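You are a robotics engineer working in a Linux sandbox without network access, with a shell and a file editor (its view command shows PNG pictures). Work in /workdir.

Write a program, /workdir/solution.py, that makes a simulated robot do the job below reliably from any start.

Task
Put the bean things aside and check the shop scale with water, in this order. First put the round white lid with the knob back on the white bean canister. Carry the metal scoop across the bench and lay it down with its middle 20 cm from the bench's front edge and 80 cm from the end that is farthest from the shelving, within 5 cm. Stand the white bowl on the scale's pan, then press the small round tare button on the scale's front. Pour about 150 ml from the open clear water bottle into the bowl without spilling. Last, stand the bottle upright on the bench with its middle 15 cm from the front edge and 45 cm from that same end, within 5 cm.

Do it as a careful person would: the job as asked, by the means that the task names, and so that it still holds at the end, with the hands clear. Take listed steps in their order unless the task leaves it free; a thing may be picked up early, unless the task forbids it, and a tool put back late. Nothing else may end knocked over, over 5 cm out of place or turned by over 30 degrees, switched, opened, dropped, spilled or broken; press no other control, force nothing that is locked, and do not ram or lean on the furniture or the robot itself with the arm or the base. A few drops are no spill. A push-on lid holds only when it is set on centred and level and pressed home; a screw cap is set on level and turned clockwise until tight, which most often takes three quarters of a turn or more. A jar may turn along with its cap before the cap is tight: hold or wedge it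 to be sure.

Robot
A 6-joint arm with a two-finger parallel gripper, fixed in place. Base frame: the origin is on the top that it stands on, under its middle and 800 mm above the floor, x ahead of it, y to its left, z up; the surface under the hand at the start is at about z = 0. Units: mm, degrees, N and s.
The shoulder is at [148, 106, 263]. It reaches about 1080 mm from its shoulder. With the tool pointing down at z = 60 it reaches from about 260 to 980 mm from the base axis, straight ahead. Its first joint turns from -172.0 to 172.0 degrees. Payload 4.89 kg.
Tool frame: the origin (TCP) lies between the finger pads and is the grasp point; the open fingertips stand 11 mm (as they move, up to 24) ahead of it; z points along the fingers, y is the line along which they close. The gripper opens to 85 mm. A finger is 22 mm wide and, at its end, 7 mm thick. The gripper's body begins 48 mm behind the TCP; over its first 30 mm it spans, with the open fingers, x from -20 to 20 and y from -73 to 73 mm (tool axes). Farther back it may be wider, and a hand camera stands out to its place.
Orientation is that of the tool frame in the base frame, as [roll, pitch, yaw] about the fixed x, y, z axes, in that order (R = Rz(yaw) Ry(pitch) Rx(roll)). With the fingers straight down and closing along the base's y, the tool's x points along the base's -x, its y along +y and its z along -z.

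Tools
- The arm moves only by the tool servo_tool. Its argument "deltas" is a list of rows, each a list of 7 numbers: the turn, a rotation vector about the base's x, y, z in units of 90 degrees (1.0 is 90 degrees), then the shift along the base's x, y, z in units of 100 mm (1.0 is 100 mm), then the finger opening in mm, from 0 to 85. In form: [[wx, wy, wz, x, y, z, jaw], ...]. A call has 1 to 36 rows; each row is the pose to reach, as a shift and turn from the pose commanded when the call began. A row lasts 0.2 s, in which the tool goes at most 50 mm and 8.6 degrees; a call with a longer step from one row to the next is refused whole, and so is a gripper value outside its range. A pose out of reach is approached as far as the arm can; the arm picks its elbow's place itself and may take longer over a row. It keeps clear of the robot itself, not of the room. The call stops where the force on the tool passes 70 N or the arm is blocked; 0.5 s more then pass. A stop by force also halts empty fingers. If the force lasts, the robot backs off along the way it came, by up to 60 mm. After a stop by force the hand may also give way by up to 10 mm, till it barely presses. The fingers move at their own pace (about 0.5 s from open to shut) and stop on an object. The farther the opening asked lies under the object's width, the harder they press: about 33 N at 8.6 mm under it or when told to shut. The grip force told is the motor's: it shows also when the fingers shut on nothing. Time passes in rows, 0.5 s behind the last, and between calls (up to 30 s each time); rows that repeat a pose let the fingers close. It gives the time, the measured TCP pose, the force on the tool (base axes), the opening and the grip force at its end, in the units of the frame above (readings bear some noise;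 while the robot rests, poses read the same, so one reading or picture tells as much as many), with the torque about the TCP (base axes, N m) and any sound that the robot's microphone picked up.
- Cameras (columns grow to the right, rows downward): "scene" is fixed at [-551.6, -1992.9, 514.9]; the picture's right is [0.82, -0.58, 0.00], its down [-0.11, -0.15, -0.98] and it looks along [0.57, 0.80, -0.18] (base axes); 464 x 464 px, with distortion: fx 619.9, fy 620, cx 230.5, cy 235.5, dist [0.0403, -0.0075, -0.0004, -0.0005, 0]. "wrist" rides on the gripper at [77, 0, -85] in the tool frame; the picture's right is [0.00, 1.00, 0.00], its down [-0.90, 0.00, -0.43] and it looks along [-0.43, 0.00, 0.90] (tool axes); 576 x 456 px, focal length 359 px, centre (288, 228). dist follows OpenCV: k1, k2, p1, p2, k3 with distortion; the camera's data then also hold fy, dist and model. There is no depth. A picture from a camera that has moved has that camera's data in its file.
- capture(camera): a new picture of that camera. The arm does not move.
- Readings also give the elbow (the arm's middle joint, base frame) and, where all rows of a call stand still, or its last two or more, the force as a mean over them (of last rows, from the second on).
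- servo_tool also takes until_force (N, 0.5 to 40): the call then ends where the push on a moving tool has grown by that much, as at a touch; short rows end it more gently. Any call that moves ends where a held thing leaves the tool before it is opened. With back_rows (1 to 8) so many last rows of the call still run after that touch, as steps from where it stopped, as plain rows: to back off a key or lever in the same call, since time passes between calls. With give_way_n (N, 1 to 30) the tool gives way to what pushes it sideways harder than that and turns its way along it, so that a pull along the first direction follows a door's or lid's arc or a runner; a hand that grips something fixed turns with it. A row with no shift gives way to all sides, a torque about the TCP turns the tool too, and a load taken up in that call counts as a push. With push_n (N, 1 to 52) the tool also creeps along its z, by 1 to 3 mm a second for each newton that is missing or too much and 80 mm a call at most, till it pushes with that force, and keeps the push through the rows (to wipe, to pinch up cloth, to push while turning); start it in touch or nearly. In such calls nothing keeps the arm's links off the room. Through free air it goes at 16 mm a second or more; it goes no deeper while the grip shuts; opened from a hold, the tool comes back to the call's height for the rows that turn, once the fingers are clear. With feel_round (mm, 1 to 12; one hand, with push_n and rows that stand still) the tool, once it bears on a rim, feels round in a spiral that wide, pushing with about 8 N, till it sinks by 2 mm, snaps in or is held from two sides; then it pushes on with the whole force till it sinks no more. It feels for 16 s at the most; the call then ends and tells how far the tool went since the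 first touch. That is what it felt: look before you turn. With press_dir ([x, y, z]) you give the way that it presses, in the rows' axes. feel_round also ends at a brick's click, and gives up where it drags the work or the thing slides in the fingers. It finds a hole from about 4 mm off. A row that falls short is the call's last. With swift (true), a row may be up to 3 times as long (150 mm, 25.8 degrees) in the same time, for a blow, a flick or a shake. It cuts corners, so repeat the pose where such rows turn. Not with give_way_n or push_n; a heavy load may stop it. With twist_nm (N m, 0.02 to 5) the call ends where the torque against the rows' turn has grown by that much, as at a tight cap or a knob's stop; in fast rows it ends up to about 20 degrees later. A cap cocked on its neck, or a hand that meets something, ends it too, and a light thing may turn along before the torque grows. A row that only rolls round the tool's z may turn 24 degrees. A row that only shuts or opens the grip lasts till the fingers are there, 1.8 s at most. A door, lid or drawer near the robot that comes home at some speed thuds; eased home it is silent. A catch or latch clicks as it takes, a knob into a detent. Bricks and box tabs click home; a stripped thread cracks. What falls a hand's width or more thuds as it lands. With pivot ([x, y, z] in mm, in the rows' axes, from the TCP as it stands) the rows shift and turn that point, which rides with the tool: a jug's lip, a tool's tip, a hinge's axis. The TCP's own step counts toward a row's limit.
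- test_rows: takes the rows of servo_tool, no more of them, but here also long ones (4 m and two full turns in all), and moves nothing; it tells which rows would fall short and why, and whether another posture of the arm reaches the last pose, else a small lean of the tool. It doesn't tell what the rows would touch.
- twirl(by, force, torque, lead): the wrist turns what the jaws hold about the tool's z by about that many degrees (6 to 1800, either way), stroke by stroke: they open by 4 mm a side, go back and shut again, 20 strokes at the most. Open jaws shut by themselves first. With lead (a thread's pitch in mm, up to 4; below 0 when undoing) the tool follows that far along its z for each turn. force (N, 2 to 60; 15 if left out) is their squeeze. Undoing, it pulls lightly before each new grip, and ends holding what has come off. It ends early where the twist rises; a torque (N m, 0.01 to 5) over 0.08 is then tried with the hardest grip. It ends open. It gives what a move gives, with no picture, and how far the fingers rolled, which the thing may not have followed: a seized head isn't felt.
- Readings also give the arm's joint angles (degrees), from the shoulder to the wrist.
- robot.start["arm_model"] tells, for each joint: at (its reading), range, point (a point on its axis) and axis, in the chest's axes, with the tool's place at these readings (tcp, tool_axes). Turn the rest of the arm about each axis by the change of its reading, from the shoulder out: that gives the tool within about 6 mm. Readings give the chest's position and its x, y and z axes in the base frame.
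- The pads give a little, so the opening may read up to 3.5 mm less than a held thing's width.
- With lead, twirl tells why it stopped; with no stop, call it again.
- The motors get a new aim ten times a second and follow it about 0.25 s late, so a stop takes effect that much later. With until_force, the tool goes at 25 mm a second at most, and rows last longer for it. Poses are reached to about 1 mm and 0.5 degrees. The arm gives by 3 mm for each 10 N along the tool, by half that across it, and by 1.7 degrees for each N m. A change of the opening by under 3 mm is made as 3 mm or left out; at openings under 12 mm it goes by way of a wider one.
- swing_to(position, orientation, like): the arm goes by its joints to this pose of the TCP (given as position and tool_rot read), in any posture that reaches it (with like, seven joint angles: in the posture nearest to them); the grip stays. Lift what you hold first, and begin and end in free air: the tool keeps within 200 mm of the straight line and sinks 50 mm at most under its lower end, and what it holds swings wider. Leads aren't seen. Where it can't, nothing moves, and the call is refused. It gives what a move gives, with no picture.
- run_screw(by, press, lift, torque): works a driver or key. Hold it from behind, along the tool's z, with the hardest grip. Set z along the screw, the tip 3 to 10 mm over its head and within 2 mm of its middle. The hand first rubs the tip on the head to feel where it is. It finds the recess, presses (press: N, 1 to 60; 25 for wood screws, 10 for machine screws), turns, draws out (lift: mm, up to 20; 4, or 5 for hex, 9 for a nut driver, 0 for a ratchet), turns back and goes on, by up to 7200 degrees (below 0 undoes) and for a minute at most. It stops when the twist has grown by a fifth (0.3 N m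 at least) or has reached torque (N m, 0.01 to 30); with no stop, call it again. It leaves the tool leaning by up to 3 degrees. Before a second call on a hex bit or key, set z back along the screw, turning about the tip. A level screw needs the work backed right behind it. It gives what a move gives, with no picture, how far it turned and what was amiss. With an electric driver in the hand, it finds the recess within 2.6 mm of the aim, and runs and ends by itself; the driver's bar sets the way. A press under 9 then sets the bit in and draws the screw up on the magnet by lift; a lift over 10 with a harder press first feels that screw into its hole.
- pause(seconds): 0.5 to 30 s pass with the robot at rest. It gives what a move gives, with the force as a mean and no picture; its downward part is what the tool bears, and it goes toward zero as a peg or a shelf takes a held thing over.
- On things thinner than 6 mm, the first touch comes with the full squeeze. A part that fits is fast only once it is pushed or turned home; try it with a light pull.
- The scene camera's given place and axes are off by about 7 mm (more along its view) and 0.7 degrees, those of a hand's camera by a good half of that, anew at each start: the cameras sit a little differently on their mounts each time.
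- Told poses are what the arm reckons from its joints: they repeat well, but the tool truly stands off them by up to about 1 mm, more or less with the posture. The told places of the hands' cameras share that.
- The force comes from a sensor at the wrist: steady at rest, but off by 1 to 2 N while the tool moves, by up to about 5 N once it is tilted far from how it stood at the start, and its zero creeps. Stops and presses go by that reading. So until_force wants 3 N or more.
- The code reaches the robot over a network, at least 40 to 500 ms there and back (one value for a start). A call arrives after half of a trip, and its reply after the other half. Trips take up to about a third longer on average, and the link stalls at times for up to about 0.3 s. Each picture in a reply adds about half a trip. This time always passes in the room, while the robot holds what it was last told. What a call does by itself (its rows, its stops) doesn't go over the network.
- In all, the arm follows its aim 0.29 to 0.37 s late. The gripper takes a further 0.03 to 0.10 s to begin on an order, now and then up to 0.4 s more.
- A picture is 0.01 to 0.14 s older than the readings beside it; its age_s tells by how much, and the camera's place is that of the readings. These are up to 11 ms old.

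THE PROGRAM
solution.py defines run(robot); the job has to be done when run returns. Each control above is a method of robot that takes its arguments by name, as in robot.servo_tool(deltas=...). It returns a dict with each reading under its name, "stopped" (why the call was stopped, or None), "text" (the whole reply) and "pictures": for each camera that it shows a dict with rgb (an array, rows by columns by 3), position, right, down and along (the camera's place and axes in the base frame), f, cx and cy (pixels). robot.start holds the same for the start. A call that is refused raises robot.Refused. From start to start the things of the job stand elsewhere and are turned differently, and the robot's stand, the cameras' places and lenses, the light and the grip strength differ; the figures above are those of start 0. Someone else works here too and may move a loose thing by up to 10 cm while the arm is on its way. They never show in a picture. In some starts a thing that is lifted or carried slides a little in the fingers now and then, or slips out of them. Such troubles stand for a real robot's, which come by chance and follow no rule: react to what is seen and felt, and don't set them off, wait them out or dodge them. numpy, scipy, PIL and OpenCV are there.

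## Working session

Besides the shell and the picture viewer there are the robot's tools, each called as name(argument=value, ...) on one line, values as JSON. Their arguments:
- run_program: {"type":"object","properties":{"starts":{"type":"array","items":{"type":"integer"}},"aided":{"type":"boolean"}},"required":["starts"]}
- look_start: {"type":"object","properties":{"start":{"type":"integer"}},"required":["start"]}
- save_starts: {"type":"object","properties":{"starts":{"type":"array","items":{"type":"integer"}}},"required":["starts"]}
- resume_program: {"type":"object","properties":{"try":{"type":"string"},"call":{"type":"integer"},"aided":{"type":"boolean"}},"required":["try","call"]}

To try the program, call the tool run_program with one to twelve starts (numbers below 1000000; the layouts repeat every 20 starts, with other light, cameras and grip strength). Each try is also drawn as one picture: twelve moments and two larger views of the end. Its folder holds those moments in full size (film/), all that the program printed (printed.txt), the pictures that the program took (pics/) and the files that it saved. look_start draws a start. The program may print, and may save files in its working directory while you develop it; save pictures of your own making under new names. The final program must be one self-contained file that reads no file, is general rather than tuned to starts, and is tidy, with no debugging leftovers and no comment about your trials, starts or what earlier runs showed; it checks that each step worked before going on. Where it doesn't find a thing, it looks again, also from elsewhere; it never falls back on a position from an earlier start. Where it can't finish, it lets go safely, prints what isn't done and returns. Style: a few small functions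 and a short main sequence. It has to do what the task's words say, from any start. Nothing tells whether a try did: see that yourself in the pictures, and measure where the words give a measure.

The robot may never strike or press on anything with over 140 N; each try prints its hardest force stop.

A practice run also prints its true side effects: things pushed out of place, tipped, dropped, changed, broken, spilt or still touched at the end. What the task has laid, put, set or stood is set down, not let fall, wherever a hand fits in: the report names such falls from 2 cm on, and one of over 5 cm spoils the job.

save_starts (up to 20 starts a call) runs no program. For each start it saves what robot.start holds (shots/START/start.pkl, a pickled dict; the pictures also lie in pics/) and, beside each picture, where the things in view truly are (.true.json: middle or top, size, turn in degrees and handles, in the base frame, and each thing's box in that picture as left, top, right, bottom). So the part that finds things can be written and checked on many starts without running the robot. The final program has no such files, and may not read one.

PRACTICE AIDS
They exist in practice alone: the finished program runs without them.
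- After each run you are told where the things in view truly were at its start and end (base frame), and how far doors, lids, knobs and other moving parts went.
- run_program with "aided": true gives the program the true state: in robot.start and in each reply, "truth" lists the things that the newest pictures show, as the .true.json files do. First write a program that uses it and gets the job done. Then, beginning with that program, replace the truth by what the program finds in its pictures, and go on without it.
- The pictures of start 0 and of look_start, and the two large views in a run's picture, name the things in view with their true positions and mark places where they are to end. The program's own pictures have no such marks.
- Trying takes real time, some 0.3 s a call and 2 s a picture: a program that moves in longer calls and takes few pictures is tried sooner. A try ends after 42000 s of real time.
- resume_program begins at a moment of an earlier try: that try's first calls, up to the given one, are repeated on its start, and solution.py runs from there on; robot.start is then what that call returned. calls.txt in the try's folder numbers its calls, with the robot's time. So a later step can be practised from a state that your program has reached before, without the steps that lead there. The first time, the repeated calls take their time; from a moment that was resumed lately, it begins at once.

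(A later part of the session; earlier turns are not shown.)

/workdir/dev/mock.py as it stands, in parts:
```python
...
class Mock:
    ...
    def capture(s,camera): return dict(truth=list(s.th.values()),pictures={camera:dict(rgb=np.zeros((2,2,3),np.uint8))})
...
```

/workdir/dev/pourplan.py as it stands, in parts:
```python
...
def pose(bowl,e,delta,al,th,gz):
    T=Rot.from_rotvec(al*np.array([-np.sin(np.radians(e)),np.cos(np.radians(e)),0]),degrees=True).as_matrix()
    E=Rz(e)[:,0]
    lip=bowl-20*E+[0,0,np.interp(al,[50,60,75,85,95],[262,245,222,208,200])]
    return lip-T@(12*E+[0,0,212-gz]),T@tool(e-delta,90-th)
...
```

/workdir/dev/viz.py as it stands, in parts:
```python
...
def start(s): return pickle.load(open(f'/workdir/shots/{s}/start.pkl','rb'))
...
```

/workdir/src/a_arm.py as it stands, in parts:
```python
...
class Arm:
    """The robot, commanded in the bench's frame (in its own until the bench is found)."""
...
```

run_program(starts=[71340,18261,90442,3563,42884,67105,25726,88047,14968,53389,36610,79831])

```text
start 71340: the program ran to its end; ended at 304 s after 164 calls; force stops 0; side effects: none; picture: runs/034_start71340/film.png
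truly, at the start (base frame, mm): bean canister middle [410.0, -274.0, 60.0], turned -51.0 degrees; flour scoop middle [389.0, -814.0, 21.0], turned 100.0 degrees; packing bench top top [267.0, -256.0, 0.0], turned -45.0 degrees; cereal bowl middle [533.0, -399.0, 34.0], turned 41.0 degrees; shop scale pan top [859.0, -526.0, 105.0], turned -45.0 degrees; shop scale tare button middle [786.0, -685.0, 64.0], slid to -0.0 (shut 0.0, open 2.0); water bottle middle [270.0, -608.0, 107.0], turned 47.0 degrees; price checker switch middle [595.0, -144.0, 284.0], turned to -7.0 degrees (shut -7.0, open 7.0); plastic bag middle [432.0, 7.0, 12.0], its own corners [[510.0, -166.0, 20.0], [614.0, -46.0, 24.0], [315.0, 189.0, 11.0], [232.0, 103.0, 18.0]], 68% lying open; lid middle [299.0, -143.0, 22.0], turned -45.0 degrees
truly, at the end (base frame, mm): bean canister middle [410.0, -274.0, 60.0], turned -51.0 degrees; flour scoop middle [112.0, -403.0, 21.0], turned 67.0 degrees; packing bench top top [267.0, -256.0, 0.0], turned -45.0 degrees; cereal bowl middle [840.0, -520.0, 139.0], turned 35.0 degrees; shop scale tare button middle [786.0, -685.0, 64.0], slid to -0.0 (shut 0.0, open 2.0); water bottle middle [323.0, -681.0, 107.0], turned 49.0 degrees; rubber stamp middle [439.0, -537.0, 39.0], turned -45.0 degrees; ink pad middle [537.0, -622.0, 8.0], turned -45.0 degrees
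truly, parts that move: shop scale tare button slides from 0 (shut) to 2 (open) mm: -0 at the start, -0 to 1.1 on the way, -0 at the end; price checker switch turns from -7 (shut) to 7 (open) degrees: -7 at the start, -7 to -7 on the way, -7 at the end; left packing bench drawer slides from 0 (shut) to 620 (open) mm: 0 at the start, 0 to 0 on the way, 0 at the end; right packing bench drawer slides from 0 (shut) to 620 (open) mm: 0 at the start, 0 to 0 on the way, 0 at the end; top steel chest drawer slides from 0 (shut) to 455 (open) mm: 0 at the start, 0 to 0 on the way, 0 at the end
The scale shows 145 g.

start 18261: the program ran to its end; ended at 314 s after 168 calls; force stops 0; side effects: none; picture: runs/034_start18261/film.png
truly, at the start (base frame, mm): bean canister middle [371.0, -251.0, 60.0], turned -45.0 degrees; flour scoop middle [499.0, -880.0, 21.0], turned -29.0 degrees; packing bench top top [267.0, -256.0, 0.0], turned -45.0 degrees; cereal bowl middle [516.0, -366.0, 34.0], turned 13.0 degrees; shop scale pan top [859.0, -527.0, 105.0], turned -45.0 degrees; water bottle middle [220.0, -544.0, 107.0], turned -149.0 degrees; price checker switch middle [595.0, -145.0, 284.0], turned to -7.0 degrees (shut -7.0, open 7.0); plastic bag middle [432.0, 7.0, 12.0], its own corners [[510.0, -166.0, 20.0], [614.0, -46.0, 24.0], [316.0, 189.0, 11.0], [232.0, 103.0, 18.0]], 68% lying open; lid middle [299.0, -143.0, 22.0], turned -45.0 degrees; lid middle [728.0, -290.0, 59.0], turned 45.0 degrees
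truly, at the end (base frame, mm): cereal bowl middle [843.0, -523.0, 139.0], turned 3.0 degrees; water bottle middle [330.0, -686.0, 107.0], turned -18.0 degrees; rubber stamp middle [438.0, -537.0, 39.0], turned -45.0 degrees; ink pad middle [537.0, -622.0, 8.0], turned -45.0 degrees
truly, parts that move: price checker switch turns from -7 (shut) to 7 (open) degrees: -7 at the start, -7 to -7 on the way, -7 at the end; shop scale tare button slides from 0 (shut) to 2 (open) mm: -0 at the start, -0 to 0.9 on the way, -0 at the end
The scale shows 150 g.

start 90442: the program ran to its end; ended at 450 s after 318 calls; force stops 0; side effects: water tipped; spilled 251 ml or g; something was spilt; picture: runs/034_start90442/film.png
truly, at the start (base frame, mm): bean canister middle [471.0, -287.0, 60.0], turned 22.0 degrees; flour scoop middle [384.0, -726.0, 21.0], turned 87.0 degrees; packing bench top top [302.0, -221.0, 0.0], turned -45.0 degrees; cereal bowl middle [629.0, -375.0, 34.0], turned -45.0 degrees; shop scale pan top [895.0, -491.0, 105.0], turned -45.0 degrees; shop scale tare button middle [822.0, -649.0, 64.0], slid to -0.0 (shut 0.0, open 2.0); water bottle middle [260.0, -583.0, 107.0], turned -82.0 degrees; rubber stamp middle [474.0, -502.0, 39.0], turned -45.0 degrees; lid middle [177.0, -177.0, 7.0], turned -45.0 degrees; ink pad middle [573.0, -587.0, 8.0], turned -45.0 degrees
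truly, at the end (base frame, mm): bean canister middle [471.0, -287.0, 60.0], turned 22.0 degrees; flour scoop middle [150.0, -354.0, 21.0], turned 59.0 degrees; packing bench top top [302.0, -221.0, 0.0], turned -45.0 degrees; cereal bowl middle [879.0, -487.0, 139.0], turned -72.0 degrees; shop scale tare button middle [822.0, -649.0, 64.0], slid to -0.0 (shut 0.0, open 2.0); water bottle middle [232.0, -452.0, 31.0], turned 17.0 degrees
truly, parts that move: shop scale tare button slides from 0 (shut) to 2 (open) mm: -0 at the start, -0 to 1.6 on the way, -0 at the end; price checker switch turns from -7 (shut) to 7 (open) degrees: -7 at the start, -7 to -7 on the way, -7 at the end; left packing bench drawer slides from 0 (shut) to 620 (open) mm: 0 at the start, 0 to 0 on the way, 0 at the end; right packing bench drawer slides from 0 (shut) to 620 (open) mm: 0 at the start, 0 to 0 on the way, 0 at the end; top steel chest drawer slides from 0 (shut) to 455 (open) mm: 0 at the start, 0 to 0 on the way, 0 at the end
While pouring the water and standing the bottle down: the bottle cannot be seen.
While pouring the water and standing the bottle down: the bottle cannot be seen.
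While pouring the water and standing the bottle down: the bottle cannot be seen.
While pouring the water and standing the bottle down: the bottle cannot be seen.
While pouring the water and standing the bottle down: the bottle cannot be seen.
While pouring the water and standing the bottle down: the bottle cannot be seen.
Not done: pouring the water and standing the bottle down

start 3563: the program ran to its end; ended at 340 s after 189 calls; force stops 0; side effects: none; picture: runs/034_start3563/film.png
truly, at the start (base frame, mm): bean canister middle [494.0, 142.0, 60.0], turned 55.0 degrees; flour scoop middle [742.0, -209.0, 21.0], turned 17.0 degrees; packing bench top top [370.0, 58.0, 0.0], turned 0.0 degrees; cereal bowl middle [710.0, 180.0, 34.0], turned 0.0 degrees; shop scale pan top [980.0, 285.0, 105.0], turned 0.0 degrees; shop scale tare button middle [1040.0, 121.0, 64.0], slid to -0.0 (shut 0.0, open 2.0); water bottle middle [542.0, -305.0, 107.0], turned -12.0 degrees
truly, at the end (base frame, mm): bean canister middle [494.0, 142.0, 60.0], turned 54.0 degrees; flour scoop middle [364.0, -160.0, 21.0], turned -26.0 degrees; packing bench top top [370.0, 58.0, 0.0], turned 0.0 degrees; cereal bowl middle [964.0, 274.0, 139.0], turned -11.0 degrees; shop scale tare button middle [1040.0, 121.0, 64.0], slid to -0.0 (shut 0.0, open 2.0); water bottle middle [715.0, -205.0, 107.0], turned 57.0 degrees; rubber stamp middle [690.0, -20.0, 39.0], turned 0.0 degrees; ink pad middle [820.0, -10.0, 8.0], turned 0.0 degrees
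truly, parts that move: shop scale tare button slides from 0 (shut) to 2 (open) mm: -0 at the start, -0 to 1.9 on the way, -0 at the end; price checker switch turns from -7 (shut) to 7 (open) degrees: -7 at the start, -7 to -7 on the way, -7 at the end; left packing bench drawer slides from 0 (shut) to 620 (open) mm: 0 at the start, 0 to 0 on the way, 0 at the end; right packing bench drawer slides from 0 (shut) to 620 (open) mm: 0 at the start, 0 to 0 on the way, 0 at the end
The scale shows 155 g.

start 42884: the program ran to its end; ended at 365 s after 179 calls; force stops 0; side effects: none; picture: runs/034_start42884/film.png
truly, at the start (base frame, mm): bean canister middle [494.0, 124.0, 60.0], turned 5.0 degrees; flour scoop middle [863.0, -165.0, 21.0], turned -180.0 degrees; packing bench top top [370.0, 58.0, 0.0], turned 0.0 degrees; cereal bowl middle [660.0, 157.0, 34.0], turned -92.0 degrees; shop scale pan top [980.0, 285.0, 105.0], turned 0.0 degrees; shop scale tare button middle [1040.0, 121.0, 64.0], slid to -0.0 (shut 0.0, open 2.0); water bottle middle [599.0, -209.0, 107.0], turned 41.0 degrees; price checker switch middle [523.0, 369.0, 284.0], turned to -7.0 degrees (shut -7.0, open 7.0); lid middle [313.0, 160.0, 22.0], turned 0.0 degrees; lid middle [720.0, 360.0, 59.0], turned 90.0 degrees; rubber stamp middle [690.0, -20.0, 39.0], turned 0.0 degrees; food box middle [720.0, 360.0, 30.0], turned 90.0 degrees; plastic bag middle [301.0, 361.0, 12.0], its own corners [[478.0, 293.0, 20.0], [467.0, 452.0, 24.0], [89.0, 407.0, 11.0], [92.0, 287.0, 18.0]], 68% lying open; lid middle [250.0, 0.0, 7.0], turned 0.0 degrees
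truly, at the end (base frame, mm): bean canister middle [494.0, 124.0, 60.0], turned 5.0 degrees; flour scoop middle [376.0, -143.0, 21.0], turned 155.0 degrees; packing bench top top [370.0, 58.0, 0.0], turned 0.0 degrees; cereal bowl middle [971.0, 280.0, 139.0], turned -133.0 degrees; shop scale tare button middle [1040.0, 121.0, 64.0], slid to -0.0 (shut 0.0, open 2.0); water bottle middle [726.0, -199.0, 107.0], turned 82.0 degrees; rubber stamp middle [690.0, -20.0, 39.0], turned 0.0 degrees; ink pad middle [820.0, -10.0, 8.0], turned 0.0 degrees
truly, parts that move: shop scale tare button slides from 0 (shut) to 2 (open) mm: -0 at the start, -0 to 1.7 on the way, -0 at the end; price checker switch turns from -7 (shut) to 7 (open) degrees: -7 at the start, -7 to -7 on the way, -7 at the end; right packing bench drawer slides from 0 (shut) to 620 (open) mm: 0 at the start, 0 to 0 on the way, 0 at the end; top steel chest drawer slides from 0 (shut) to 455 (open) mm: 0 at the start, 0 to 0 on the way, 0 at the end
While carrying the scoop across: the scoop seems to have moved.
The scale shows 150 g.

start 67105: the program ran to its end; ended at 492 s after 213 calls; force stops 0; side effects: none; picture: runs/034_start67105/film.png
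truly, at the start (base frame, mm): bean canister middle [382.0, -279.0, 60.0], turned 36.0 degrees; flour scoop middle [436.0, -913.0, 21.0], turned 103.0 degrees; packing bench top top [267.0, -256.0, 0.0], turned -45.0 degrees; cereal bowl middle [592.0, -424.0, 34.0], turned -55.0 degrees; shop scale pan top [859.0, -527.0, 105.0], turned -45.0 degrees; shop scale tare button middle [786.0, -685.0, 64.0], slid to -0.0 (shut 0.0, open 2.0); water bottle middle [343.0, -415.0, 107.0], turned -43.0 degrees; price checker switch middle [595.0, -145.0, 284.0], turned to -7.0 degrees (shut -7.0, open 7.0); lid middle [728.0, -290.0, 59.0], turned 45.0 degrees; food box middle [728.0, -290.0, 30.0], turned 45.0 degrees; lid middle [299.0, -143.0, 22.0], turned -45.0 degrees
truly, at the end (base frame, mm): bean canister middle [383.0, -279.0, 60.0], turned 35.0 degrees; flour scoop middle [125.0, -409.0, 21.0], turned 54.0 degrees; packing bench top top [267.0, -256.0, 0.0], turned -45.0 degrees; cereal bowl middle [845.0, -527.0, 139.0], turned -153.0 degrees; shop scale tare button middle [786.0, -685.0, 64.0], slid to -0.0 (shut 0.0, open 2.0); water bottle middle [334.0, -692.0, 107.0], turned -143.0 degrees; rubber stamp middle [438.0, -537.0, 39.0], turned -45.0 degrees; ink pad middle [537.0, -622.0, 8.0], turned -45.0 degrees
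truly, parts that move: shop scale tare button slides from 0 (shut) to 2 (open) mm: -0 at the start, -0 to 1.8 on the way, -0 at the end; price checker switch turns from -7 (shut) to 7 (open) degrees: -7 at the start, -7 to -7 on the way, -7 at the end; left packing bench drawer slides from 0 (shut) to 620 (open) mm: 0 at the start, 0 to 0 on the way, 0 at the end; right packing bench drawer slides from 0 (shut) to 620 (open) mm: 0 at the start, 0 to 0 on the way, 0 at the end; top steel chest drawer slides from 0 (shut) to 455 (open) mm: 0 at the start, 0 to 0 on the way, 0 at the end
While standing the bowl on the scale: the bowl seems to have moved.
While standing the bowl on the scale: stopped in row 5: the held thing left the tool; the commanded pose is now the measured one.
The scale shows 150 g.

start 25726: the program ran to its end; ended at 184 s after 111 calls; force stops 0; side effects: scoop was dragged, not carried; picture: runs/034_start25726/film.png
truly, at the start (base frame, mm): bean canister middle [436.0, -288.0, 60.0], turned 97.0 degrees; flour scoop middle [516.0, -881.0, 21.0], turned -108.0 degrees; packing bench top top [267.0, -256.0, 0.0], turned -45.0 degrees; cereal bowl middle [594.0, -410.0, 34.0], turned -45.0 degrees; shop scale pan top [859.0, -527.0, 105.0], turned -45.0 degrees; shop scale tare button middle [786.0, -685.0, 64.0], slid to -0.0 (shut 0.0, open 2.0); water bottle middle [199.0, -582.0, 107.0], turned 93.0 degrees; lid middle [141.0, -212.0, 7.0], turned -45.0 degrees
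truly, at the end (base frame, mm): bean canister middle [436.0, -288.0, 60.0], turned 97.0 degrees; flour scoop middle [556.0, -956.0, 21.0], turned -96.0 degrees; packing bench top top [267.0, -256.0, 0.0], turned -45.0 degrees; cereal bowl middle [594.0, -410.0, 34.0], turned -45.0 degrees; shop scale pan top [859.0, -527.0, 105.0], turned -45.0 degrees; shop scale tare button middle [786.0, -685.0, 64.0], slid to -0.0 (shut 0.0, open 2.0); water bottle middle [199.0, -582.0, 107.0], turned 93.0 degrees; price card middle [633.0, -753.0, 1.0], turned -42.0 degrees; ink pad middle [537.0, -622.0, 8.0], turned -45.0 degrees; rubber stamp middle [438.0, -537.0, 39.0], turned -45.0 degrees
truly, parts that move: shop scale tare button slides from 0 (shut) to 2 (open) mm: -0 at the start, -0 to -0 on the way, -0 at the end; price checker switch turns from -7 (shut) to 7 (open) degrees: -7 at the start, -7 to -7 on the way, -7 at the end; left packing bench drawer slides from 0 (shut) to 620 (open) mm: 0 at the start, 0 to 0 on the way, 0 at the end; right packing bench drawer slides from 0 (shut) to 620 (open) mm: 0 at the start, 0 to 0 on the way, 0 at the end; top steel chest drawer slides from 0 (shut) to 455 (open) mm: 0 at the start, 0 to 0 on the way, 0 at the end
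While carrying the scoop across: the scoop seems to have moved.
While carrying the scoop across: there is no room for the arm.
While carrying the scoop across: there is no room for the arm.
While carrying the scoop across: there is no room for the arm.
While carrying the scoop across: there is no room for the arm.
While carrying the scoop across: there is no room for the arm.
Not done: carrying the scoop across; standing the bowl on the scale; taring the scale; pouring the water and standing the bottle down

start 88047: the program ran to its end; ended at 535 s after 215 calls; force stops 0; side effects: none; picture: runs/034_start88047/film.png
truly, at the start (base frame, mm): bean canister middle [480.0, 57.0, 60.0], turned 158.0 degrees; flour scoop middle [937.0, -219.0, 21.0], turned 48.0 degrees; packing bench top top [370.0, 57.0, 0.0], turned 0.0 degrees; cereal bowl middle [710.0, 180.0, 34.0], turned 0.0 degrees; shop scale pan top [980.0, 285.0, 105.0], turned 0.0 degrees; water bottle middle [648.0, 49.0, 107.0], turned -108.0 degrees; price checker switch middle [523.0, 369.0, 284.0], turned to -7.0 degrees (shut -7.0, open 7.0); lid middle [313.0, 160.0, 22.0], turned 0.0 degrees; plastic bag middle [301.0, 361.0, 12.0], its own corners [[478.0, 293.0, 20.0], [467.0, 452.0, 24.0], [89.0, 407.0, 11.0], [92.0, 287.0, 18.0]], 68% lying open; lid middle [250.0, 0.0, 7.0], turned 0.0 degrees
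truly, at the end (base frame, mm): bean canister middle [480.0, 57.0, 60.0], turned 158.0 degrees; flour scoop middle [366.0, -151.0, 21.0], turned 47.0 degrees; packing bench top top [370.0, 57.0, 0.0], turned 0.0 degrees; cereal bowl middle [966.0, 277.0, 139.0], turned 50.0 degrees; water bottle middle [737.0, -210.0, 107.0], turned -3.0 degrees; rubber stamp middle [690.0, -20.0, 39.0], turned 0.0 degrees; ink pad middle [820.0, -10.0, 8.0], turned 0.0 degrees; lid middle [480.0, 57.0, 128.0], turned -24.0 degrees
truly, parts that move: price checker switch turns from -7 (shut) to 7 (open) degrees: -7 at the start, -7 to -7 on the way, -7 at the end; shop scale tare button slides from 0 (shut) to 2 (open) mm: -0 at the start, -0 to 1.7 on the way, -0 at the end; left packing bench drawer slides from 0 (shut) to 620 (open) mm: 0 at the start, 0 to 0 on the way, 0 at the end; right packing bench drawer slides from 0 (shut) to 620 (open) mm: 0 at the start, 0 to 0 on the way, 0 at the end; top steel chest drawer slides from 0 (shut) to 455 (open) mm: 0 at the start, 0 to 0 on the way, 0 at the end
While carrying the scoop across: the scoop seems to have moved.
While carrying the scoop across: the scoop seems to have moved.
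The scale shows 145 g.

start 14968: the program ran to its end; ended at 324 s after 189 calls; force stops 0; side effects: none; picture: runs/034_start14968/film.png
truly, at the start (base frame, mm): bean canister middle [490.0, 127.0, 60.0], turned 105.0 degrees; flour scoop middle [845.0, -228.0, 21.0], turned -65.0 degrees; packing bench top top [370.0, 58.0, 0.0], turned 0.0 degrees; cereal bowl middle [663.0, 162.0, 34.0], turned 4.0 degrees; shop scale pan top [980.0, 285.0, 105.0], turned 0.0 degrees; shop scale tare button middle [1040.0, 121.0, 64.0], slid to -0.0 (shut 0.0, open 2.0); water bottle middle [365.0, 10.0, 107.0], turned 180.0 degrees; price checker switch middle [523.0, 369.0, 284.0], turned to -7.0 degrees (shut -7.0, open 7.0); plastic bag middle [301.0, 361.0, 12.0], its own corners [[478.0, 293.0, 20.0], [467.0, 452.0, 24.0], [89.0, 407.0, 11.0], [92.0, 287.0, 18.0]], 68% lying open; lid middle [313.0, 160.0, 22.0], turned 0.0 degrees
truly, at the end (base frame, mm): bean canister middle [490.0, 128.0, 60.0], turned 105.0 degrees; flour scoop middle [373.0, -149.0, 21.0], turned -24.0 degrees; packing bench top top [370.0, 58.0, 0.0], turned 0.0 degrees; cereal bowl middle [968.0, 280.0, 139.0], turned -34.0 degrees; shop scale pan top [980.0, 285.0, 105.0], turned 0.0 degrees; shop scale tare button middle [1040.0, 121.0, 64.0], slid to -0.0 (shut 0.0, open 2.0); water bottle middle [725.0, -196.0, 107.0], turned 89.0 degrees; rubber stamp middle [690.0, -20.0, 39.0], turned 0.0 degrees; ink pad middle [820.0, -10.0, 8.0], turned 0.0 degrees
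truly, parts that move: shop scale tare button slides from 0 (shut) to 2 (open) mm: -0 at the start, -0 to 1 on the way, -0 at the end; price checker switch turns from -7 (shut) to 7 (open) degrees: -7 at the start, -7 to -7 on the way, -7 at the end; left packing bench drawer slides from 0 (shut) to 620 (open) mm: 0 at the start, 0 to 0 on the way, 0 at the end; right packing bench drawer slides from 0 (shut) to 620 (open) mm: 0 at the start, 0 to 0 on the way, 0 at the end; top steel chest drawer slides from 0 (shut) to 455 (open) mm: 0 at the start, 0 to 0 on the way, 0 at the end
While putting the lid on the canister: stopped in row 6: the held thing left the tool; the commanded pose is now the measured one.
The scale shows 145 g.

start 53389: the program ran to its end; ended at 413 s after 218 calls; force stops 0; side effects: none; picture: runs/034_start53389/film.png
truly, at the start (base frame, mm): bean canister middle [449.0, -220.0, 60.0], turned 136.0 degrees; flour scoop middle [518.0, -875.0, 21.0], turned -92.0 degrees; packing bench top top [267.0, -256.0, 0.0], turned -45.0 degrees; cereal bowl middle [535.0, -387.0, 34.0], turned -70.0 degrees; shop scale pan top [859.0, -527.0, 105.0], turned -45.0 degrees; shop scale tare button middle [786.0, -685.0, 64.0], slid to -0.0 (shut 0.0, open 2.0); water bottle middle [245.0, -731.0, 107.0], turned -64.0 degrees
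truly, at the end (base frame, mm): bean canister middle [449.0, -220.0, 60.0], turned 135.0 degrees; flour scoop middle [121.0, -407.0, 21.0], turned -127.0 degrees; packing bench top top [267.0, -256.0, 0.0], turned -45.0 degrees; cereal bowl middle [842.0, -524.0, 139.0], turned -65.0 degrees; shop scale pan top [859.0, -527.0, 105.0], turned -45.0 degrees; shop scale tare button middle [786.0, -685.0, 64.0], slid to -0.0 (shut 0.0, open 2.0); water bottle middle [333.0, -695.0, 107.0], turned -54.0 degrees; rubber stamp middle [438.0, -537.0, 39.0], turned -45.0 degrees; ink pad middle [537.0, -622.0, 8.0], turned -45.0 degrees
truly, parts that move: shop scale tare button slides from 0 (shut) to 2 (open) mm: -0 at the start, -0 to 1.3 on the way, -0 at the end; price checker switch turns from -7 (shut) to 7 (open) degrees: -7 at the start, -7 to -7 on the way, -7 at the end; right packing bench drawer slides from 0 (shut) to 620 (open) mm: 0 at the start, 0 to 0 on the way, 0 at the end; top steel chest drawer slides from 0 (shut) to 455 (open) mm: 0 at the start, 0 to 0 on the way, 0 at the end
While standing the bowl on the scale: stopped in row 7: the held thing left the tool; the commanded pose is now the measured one.
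While standing the bowl on the scale: stopped in row 7: the held thing left the tool; the commanded pose is now the measured one.
The scale shows 155 g.

start 36610: the program ran to its end; ended at 346 s after 188 calls; force stops 0; side effects: none; picture: runs/034_start36610/film.png
truly, at the start (base frame, mm): bean canister middle [180.0, 371.0, 60.0], turned 45.0 degrees; flour scoop middle [783.0, 510.0, 21.0], turned -47.0 degrees; packing bench top top [186.0, 267.0, 0.0], turned 45.0 degrees; cereal bowl middle [303.0, 544.0, 34.0], turned -148.0 degrees; shop scale pan top [456.0, 859.0, 105.0], turned 45.0 degrees; shop scale tare button middle [614.0, 786.0, 64.0], slid to -0.0 (shut 0.0, open 2.0); water bottle middle [415.0, 315.0, 107.0], turned 33.0 degrees
truly, at the end (base frame, mm): bean canister middle [179.0, 373.0, 60.0], turned 44.0 degrees; flour scoop middle [334.0, 115.0, 21.0], turned 22.0 degrees; packing bench top top [186.0, 267.0, 0.0], turned 45.0 degrees; cereal bowl middle [455.0, 843.0, 139.0], turned 178.0 degrees; shop scale tare button middle [614.0, 786.0, 64.0], slid to -0.0 (shut 0.0, open 2.0); water bottle middle [618.0, 333.0, 107.0], turned -52.0 degrees; rubber stamp middle [467.0, 438.0, 39.0], turned 45.0 degrees; ink pad middle [552.0, 537.0, 8.0], turned 45.0 degrees
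truly, parts that move: shop scale tare button slides from 0 (shut) to 2 (open) mm: -0 at the start, -0 to 1.7 on the way, -0 at the end; price checker switch turns from -7 (shut) to 7 (open) degrees: -7 at the start, -7 to -7 on the way, -7 at the end; left packing bench drawer slides from 0 (shut) to 620 (open) mm: 0 at the start, 0 to 0 on the way, 0 at the end; right packing bench drawer slides from 0 (shut) to 620 (open) mm: 0 at the start, 0 to 0 on the way, 0 at the end
While standing the bowl on the scale: the bowl seems to have moved.
The scale shows 140 g.

start 79831: the program ran to its end; ended at 320 s after 164 calls; force stops 0; side effects: none; picture: runs/034_start79831/film.png
truly, at the start (base frame, mm): bean canister middle [529.0, 146.0, 60.0], turned 44.0 degrees; flour scoop middle [786.0, -223.0, 21.0], turned 12.0 degrees; packing bench top top [370.0, 57.0, 0.0], turned 0.0 degrees; cereal bowl middle [710.0, 180.0, 34.0], turned 0.0 degrees; shop scale pan top [980.0, 285.0, 105.0], turned 0.0 degrees; shop scale tare button middle [1040.0, 121.0, 64.0], slid to -0.0 (shut 0.0, open 2.0); water bottle middle [573.0, -254.0, 107.0], turned -47.0 degrees
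truly, at the end (base frame, mm): bean canister middle [529.0, 146.0, 60.0], turned 44.0 degrees; flour scoop middle [371.0, -153.0, 21.0], turned -26.0 degrees; packing bench top top [370.0, 57.0, 0.0], turned 0.0 degrees; cereal bowl middle [969.0, 276.0, 139.0], turned -13.0 degrees; shop scale tare button middle [1040.0, 121.0, 64.0], slid to -0.0 (shut 0.0, open 2.0); water bottle middle [724.0, -202.0, 107.0], turned 0.0 degrees; rubber stamp middle [690.0, -20.0, 39.0], turned 0.0 degrees; ink pad middle [820.0, -10.0, 8.0], turned 0.0 degrees
truly, parts that move: shop scale tare button slides from 0 (shut) to 2 (open) mm: -0 at the start, -0 to 1.7 on the way, -0 at the end; price checker switch turns from -7 (shut) to 7 (open) degrees: -7 at the start, -7 to -7 on the way, -7 at the end; right packing bench drawer slides from 0 (shut) to 620 (open) mm: 0 at the start, 0 to 0 on the way, 0 at the end; top steel chest drawer slides from 0 (shut) to 455 (open) mm: 0 at the start, 0 to 0 on the way, 0 at the end
The scale shows 145 g.
```

```bash
cd /workdir
ls runs/034_start90442/pics | head -80 | tr '\n' ' '; mkdir -p keep; cp -r runs/034_start90442 runs/034_start25726 keep/; cat dev/sheet.py
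```

```text
000_scene.json 000_scene.png 000_wrist.json 000_wrist.png 003_wrist.json 003_wrist.png 007_wrist.json 007_wrist.png 010_wrist.json 010_wrist.png 014_wrist.json 014_wrist.png 018_wrist.json 018_wrist.png 022_wrist.json 022_wrist.png 025_wrist.json 025_wrist.png 028_wrist.json 028_wrist.png 030_wrist.json 030_wrist.png 038_wrist.json 038_wrist.png 049_wrist.json 049_wrist.png 052_wrist.json 052_wrist.png 056_wrist.json 056_wrist.png 060_wrist.json 060_wrist.png 063_wrist.json 063_wrist.png 066_wrist.json 066_wrist.png 068_wrist.json 068_wrist.png 082_wrist.json 082_wrist.png 086_wrist.json 086_wrist.png 089_wrist.json 089_wrist.png 093_wrist.json 093_wrist.png 096_wrist.json 096_wrist.png 100_wrist.json 100_wrist.png 104_wrist.json 104_wrist.png 107_wrist.json 107_wrist.png 111_wrist.json 111_wrist.png 114_wrist.json 114_wrist.png 117_wrist.json 117_wrist.png 119_wrist.json 119_wrist.png 132_wrist.json 132_wrist.png 135_wrist.json 135_wrist.png 145_wrist.json 145_wrist.png 149_wrist.json 149_wrist.png 152_wrist.json 152_wrist.png 155_wrist.json 155_wrist.png 159_wrist.json 159_wrist.png 162_wrist.json 162_wrist.png 166_wrist.json 166_wrist.png import sys,glob
from PIL import Image, ImageDraw
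def sheet(files,out,cols=3,scale=1.0):
    ims=[Image.open(f).convert('RGB') for f in files]
    W=int(max(i.width for i in ims)*scale);H=int(max(i.height for i in ims)*scale)
    S=Image.new('RGB',(W*min(cols,len(ims)),H*((len(ims)+cols-1)//cols)))
    for k,(im,f) in enumerate(zip(ims,files)):
        im=im.resize((int(im.width*scale),int(im.height*scale)),Image.LANCZOS)
        ImageDraw.Draw(im).text((4,4),'/'.join(f.replace('/pics','').split('/')[-2:]),fill=(255,255,0))
        S.paste(im,((k%cols)*W,(k//cols)*H))
    S.save(out)
if __name__=='__main__':
    sheet(sys.argv[4:],sys.argv[1],int(sys.argv[2]),float(sys.argv[3]))
```

View /workdir/runs/034_start90442/film.png

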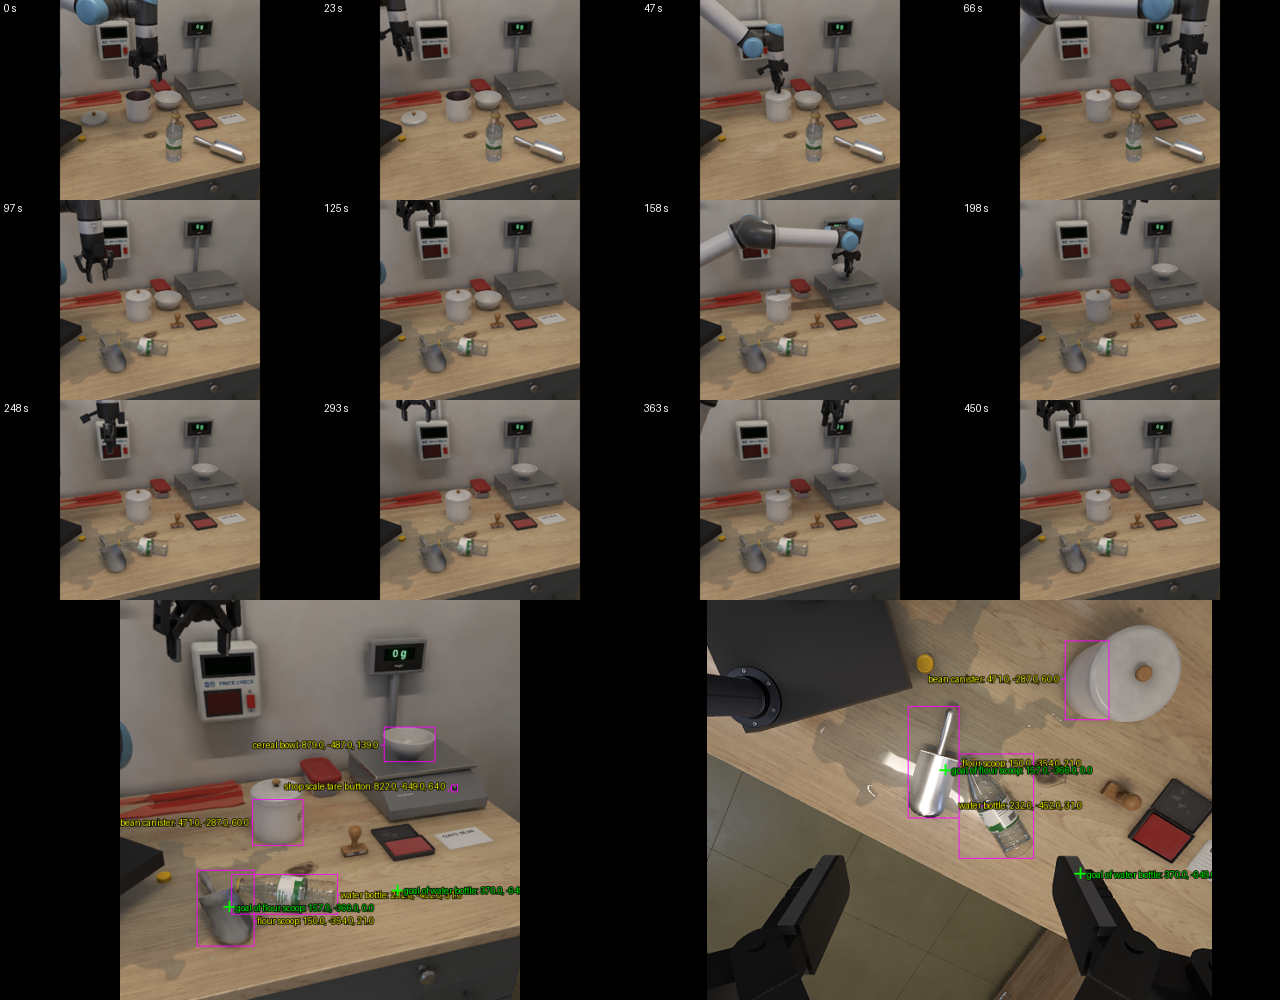

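```bash
cd /workdir && sed -n 58,84p runs/034_start90442/calls.txt | tr '\n' ';'; python3 dev/sheet.py dev/s.png 3 0.7 runs/034_start90442/pics/0{60,63,66,68,82,86}_wrist.png
cat src/a_arm.py src/b_const.py > solution.py && cat >> solution.py <<'EOF'

def run(robot):
    arm=Arm(robot); arm.jaw=0
    print(arm.pose.round(1),robot.start['opening'],robot.start['gripper_force'],robot.start['force'],robot.start['moment'])
    for c in ('wrist','scene'):
        t=robot.capture(camera=c).get('truth',[])
        for x in t:
            if 'scoop' in x['name'] or 'bottle' in x['name']: print(x['name'],x['centre'],x.get('foot_top_z'),x.get('tilt'),x.get('handles'))
EOF
```

```text
58 77.9 s servo_tool;59 82.1 s servo_tool;60 82.5 s test_rows;61 90.1 s servo_tool;62 92.4 s servo_tool;63 93.6 s servo_tool;64 97.3 s servo_tool;65 97.4 s test_rows;66 100.0 s servo_tool;67 100.1 s capture;68 100.3 s test_rows;69 103.0 s servo_tool;70 103.1 s capture;71 103.9 s test_rows;72 107.0 s servo_tool;73 107.1 s capture;74 107.9 s test_rows;75 110.4 s servo_tool;76 110.5 s capture;77 111.3 s test_rows;78 114.2 s servo_tool;79 114.2 s capture;80 115.1 s test_rows;81 119.0 s servo_tool;82 119.1 s capture;83 119.8 s test_rows;84 125.4 s servo_tool;
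```

View /workdir/dev/s.png

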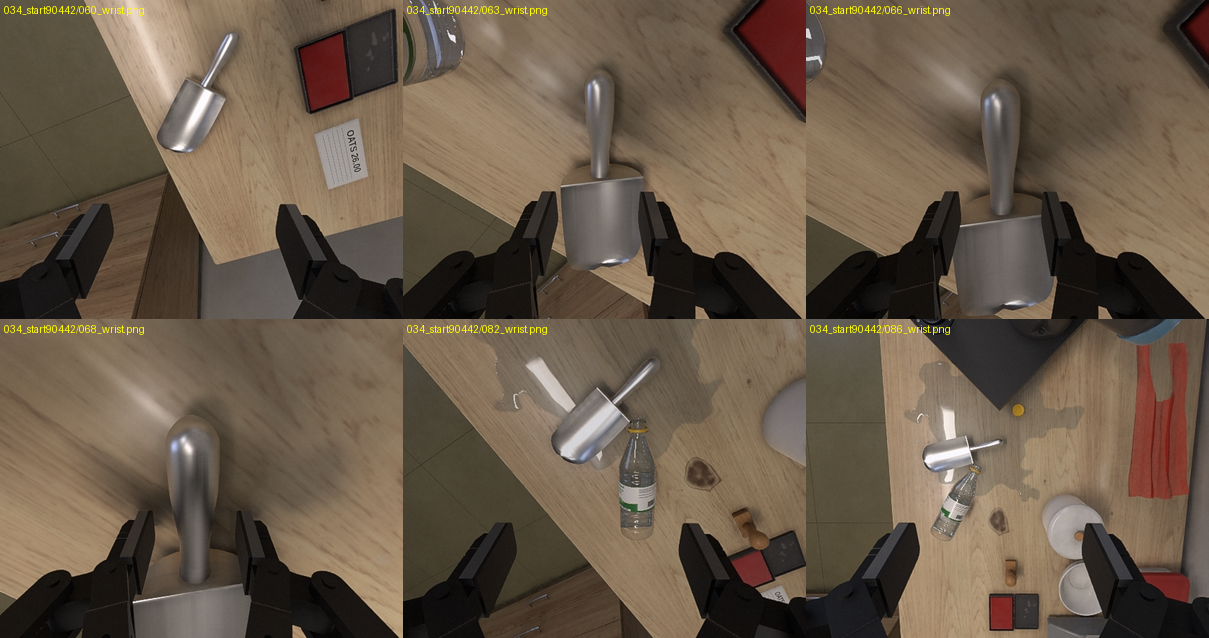

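resume_program(try="034_start90442", call=59, aided=true)

```text
start 90442: the program ran to its end; ended at 82 s after 2 calls; force stops 0; side effects: scoop is still touched; picture: runs/035_start90442/film.png
truly, at the start (base frame, mm): bean canister middle [471.0, -287.0, 60.0], turned 22.0 degrees; flour scoop middle [384.0, -726.0, 21.0], turned 87.0 degrees; packing bench top top [302.0, -221.0, 0.0], turned -45.0 degrees; cereal bowl middle [629.0, -375.0, 34.0], turned -45.0 degrees; shop scale pan top [895.0, -491.0, 105.0], turned -45.0 degrees; shop scale tare button middle [822.0, -649.0, 64.0], slid to -0.0 (shut 0.0, open 2.0); water bottle middle [260.0, -583.0, 107.0], turned -82.0 degrees; rubber stamp middle [474.0, -502.0, 39.0], turned -45.0 degrees; lid middle [177.0, -177.0, 7.0], turned -45.0 degrees; ink pad middle [573.0, -587.0, 8.0], turned -45.0 degrees
truly, at the end (base frame, mm): bean canister middle [471.0, -287.0, 60.0], turned 22.0 degrees; flour scoop middle [386.0, -704.0, 279.0], turned 87.0 degrees; packing bench top top [302.0, -221.0, 0.0], turned -45.0 degrees; cereal bowl middle [629.0, -375.0, 34.0], turned -45.0 degrees; shop scale pan top [895.0, -491.0, 105.0], turned -45.0 degrees; water bottle middle [260.0, -583.0, 107.0], turned -82.0 degrees; rubber stamp middle [474.0, -502.0, 39.0], turned -45.0 degrees; ink pad middle [573.0, -587.0, 8.0], turned -45.0 degrees; price card middle [669.0, -717.0, 1.0], turned -42.0 degrees
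truly, parts that move: shop scale tare button slides from 0 (shut) to 2 (open) mm: -0 at the start, -0 to -0 on the way, -0 at the end; price checker switch turns from -7 (shut) to 7 (open) degrees: -7 at the start, -7 to -7 on the way, -7 at the end; left packing bench drawer slides from 0 (shut) to 620 (open) mm: 0 at the start, 0 to 0 on the way, 0 at the end; right packing bench drawer slides from 0 (shut) to 620 (open) mm: 0 at the start, 0 to 0 on the way, 0 at the end; top steel chest drawer slides from 0 (shut) to 455 (open) mm: 0 at the start, 0 to 0 on the way, 0 at the end
[ 3.843e+02 -6.789e+02  3.299e+02 -9.480e+01  5.000e-01 -0.000e+00] 17.6 19.9 [0.3, 0.1, -1.1] [0.0, 0.04, -0.02]
flour scoop [386.0, -704.0, 279.0] [182.0, 375.0] 46 [[386.0, -662.0, 328.0]]
water bottle [260.0, -583.0, 107.0] [0.0, 213.0] 0 None
flour scoop [386.0, -704.0, 279.0] [182.0, 375.0] 46 [[386.0, -662.0, 328.0]]
water bottle [260.0, -583.0, 107.0] [0.0, 213.0] 0 None
```

```bash
cd /workdir; ls runs/034_start25726/pics/*wrist.png | sed -n 15,20p; python3 dev/sheet.py dev/s.png 3 0.6 $(ls runs/034_start25726/pics/*wrist.png | sed -n 15,20p)
```

```text
runs/034_start25726/pics/067_wrist.png
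runs/034_start25726/pics/072_wrist.png
runs/034_start25726/pics/074_wrist.png
runs/034_start25726/pics/081_wrist.png
runs/034_start25726/pics/084_wrist.png
runs/034_start25726/pics/088_wrist.png
```

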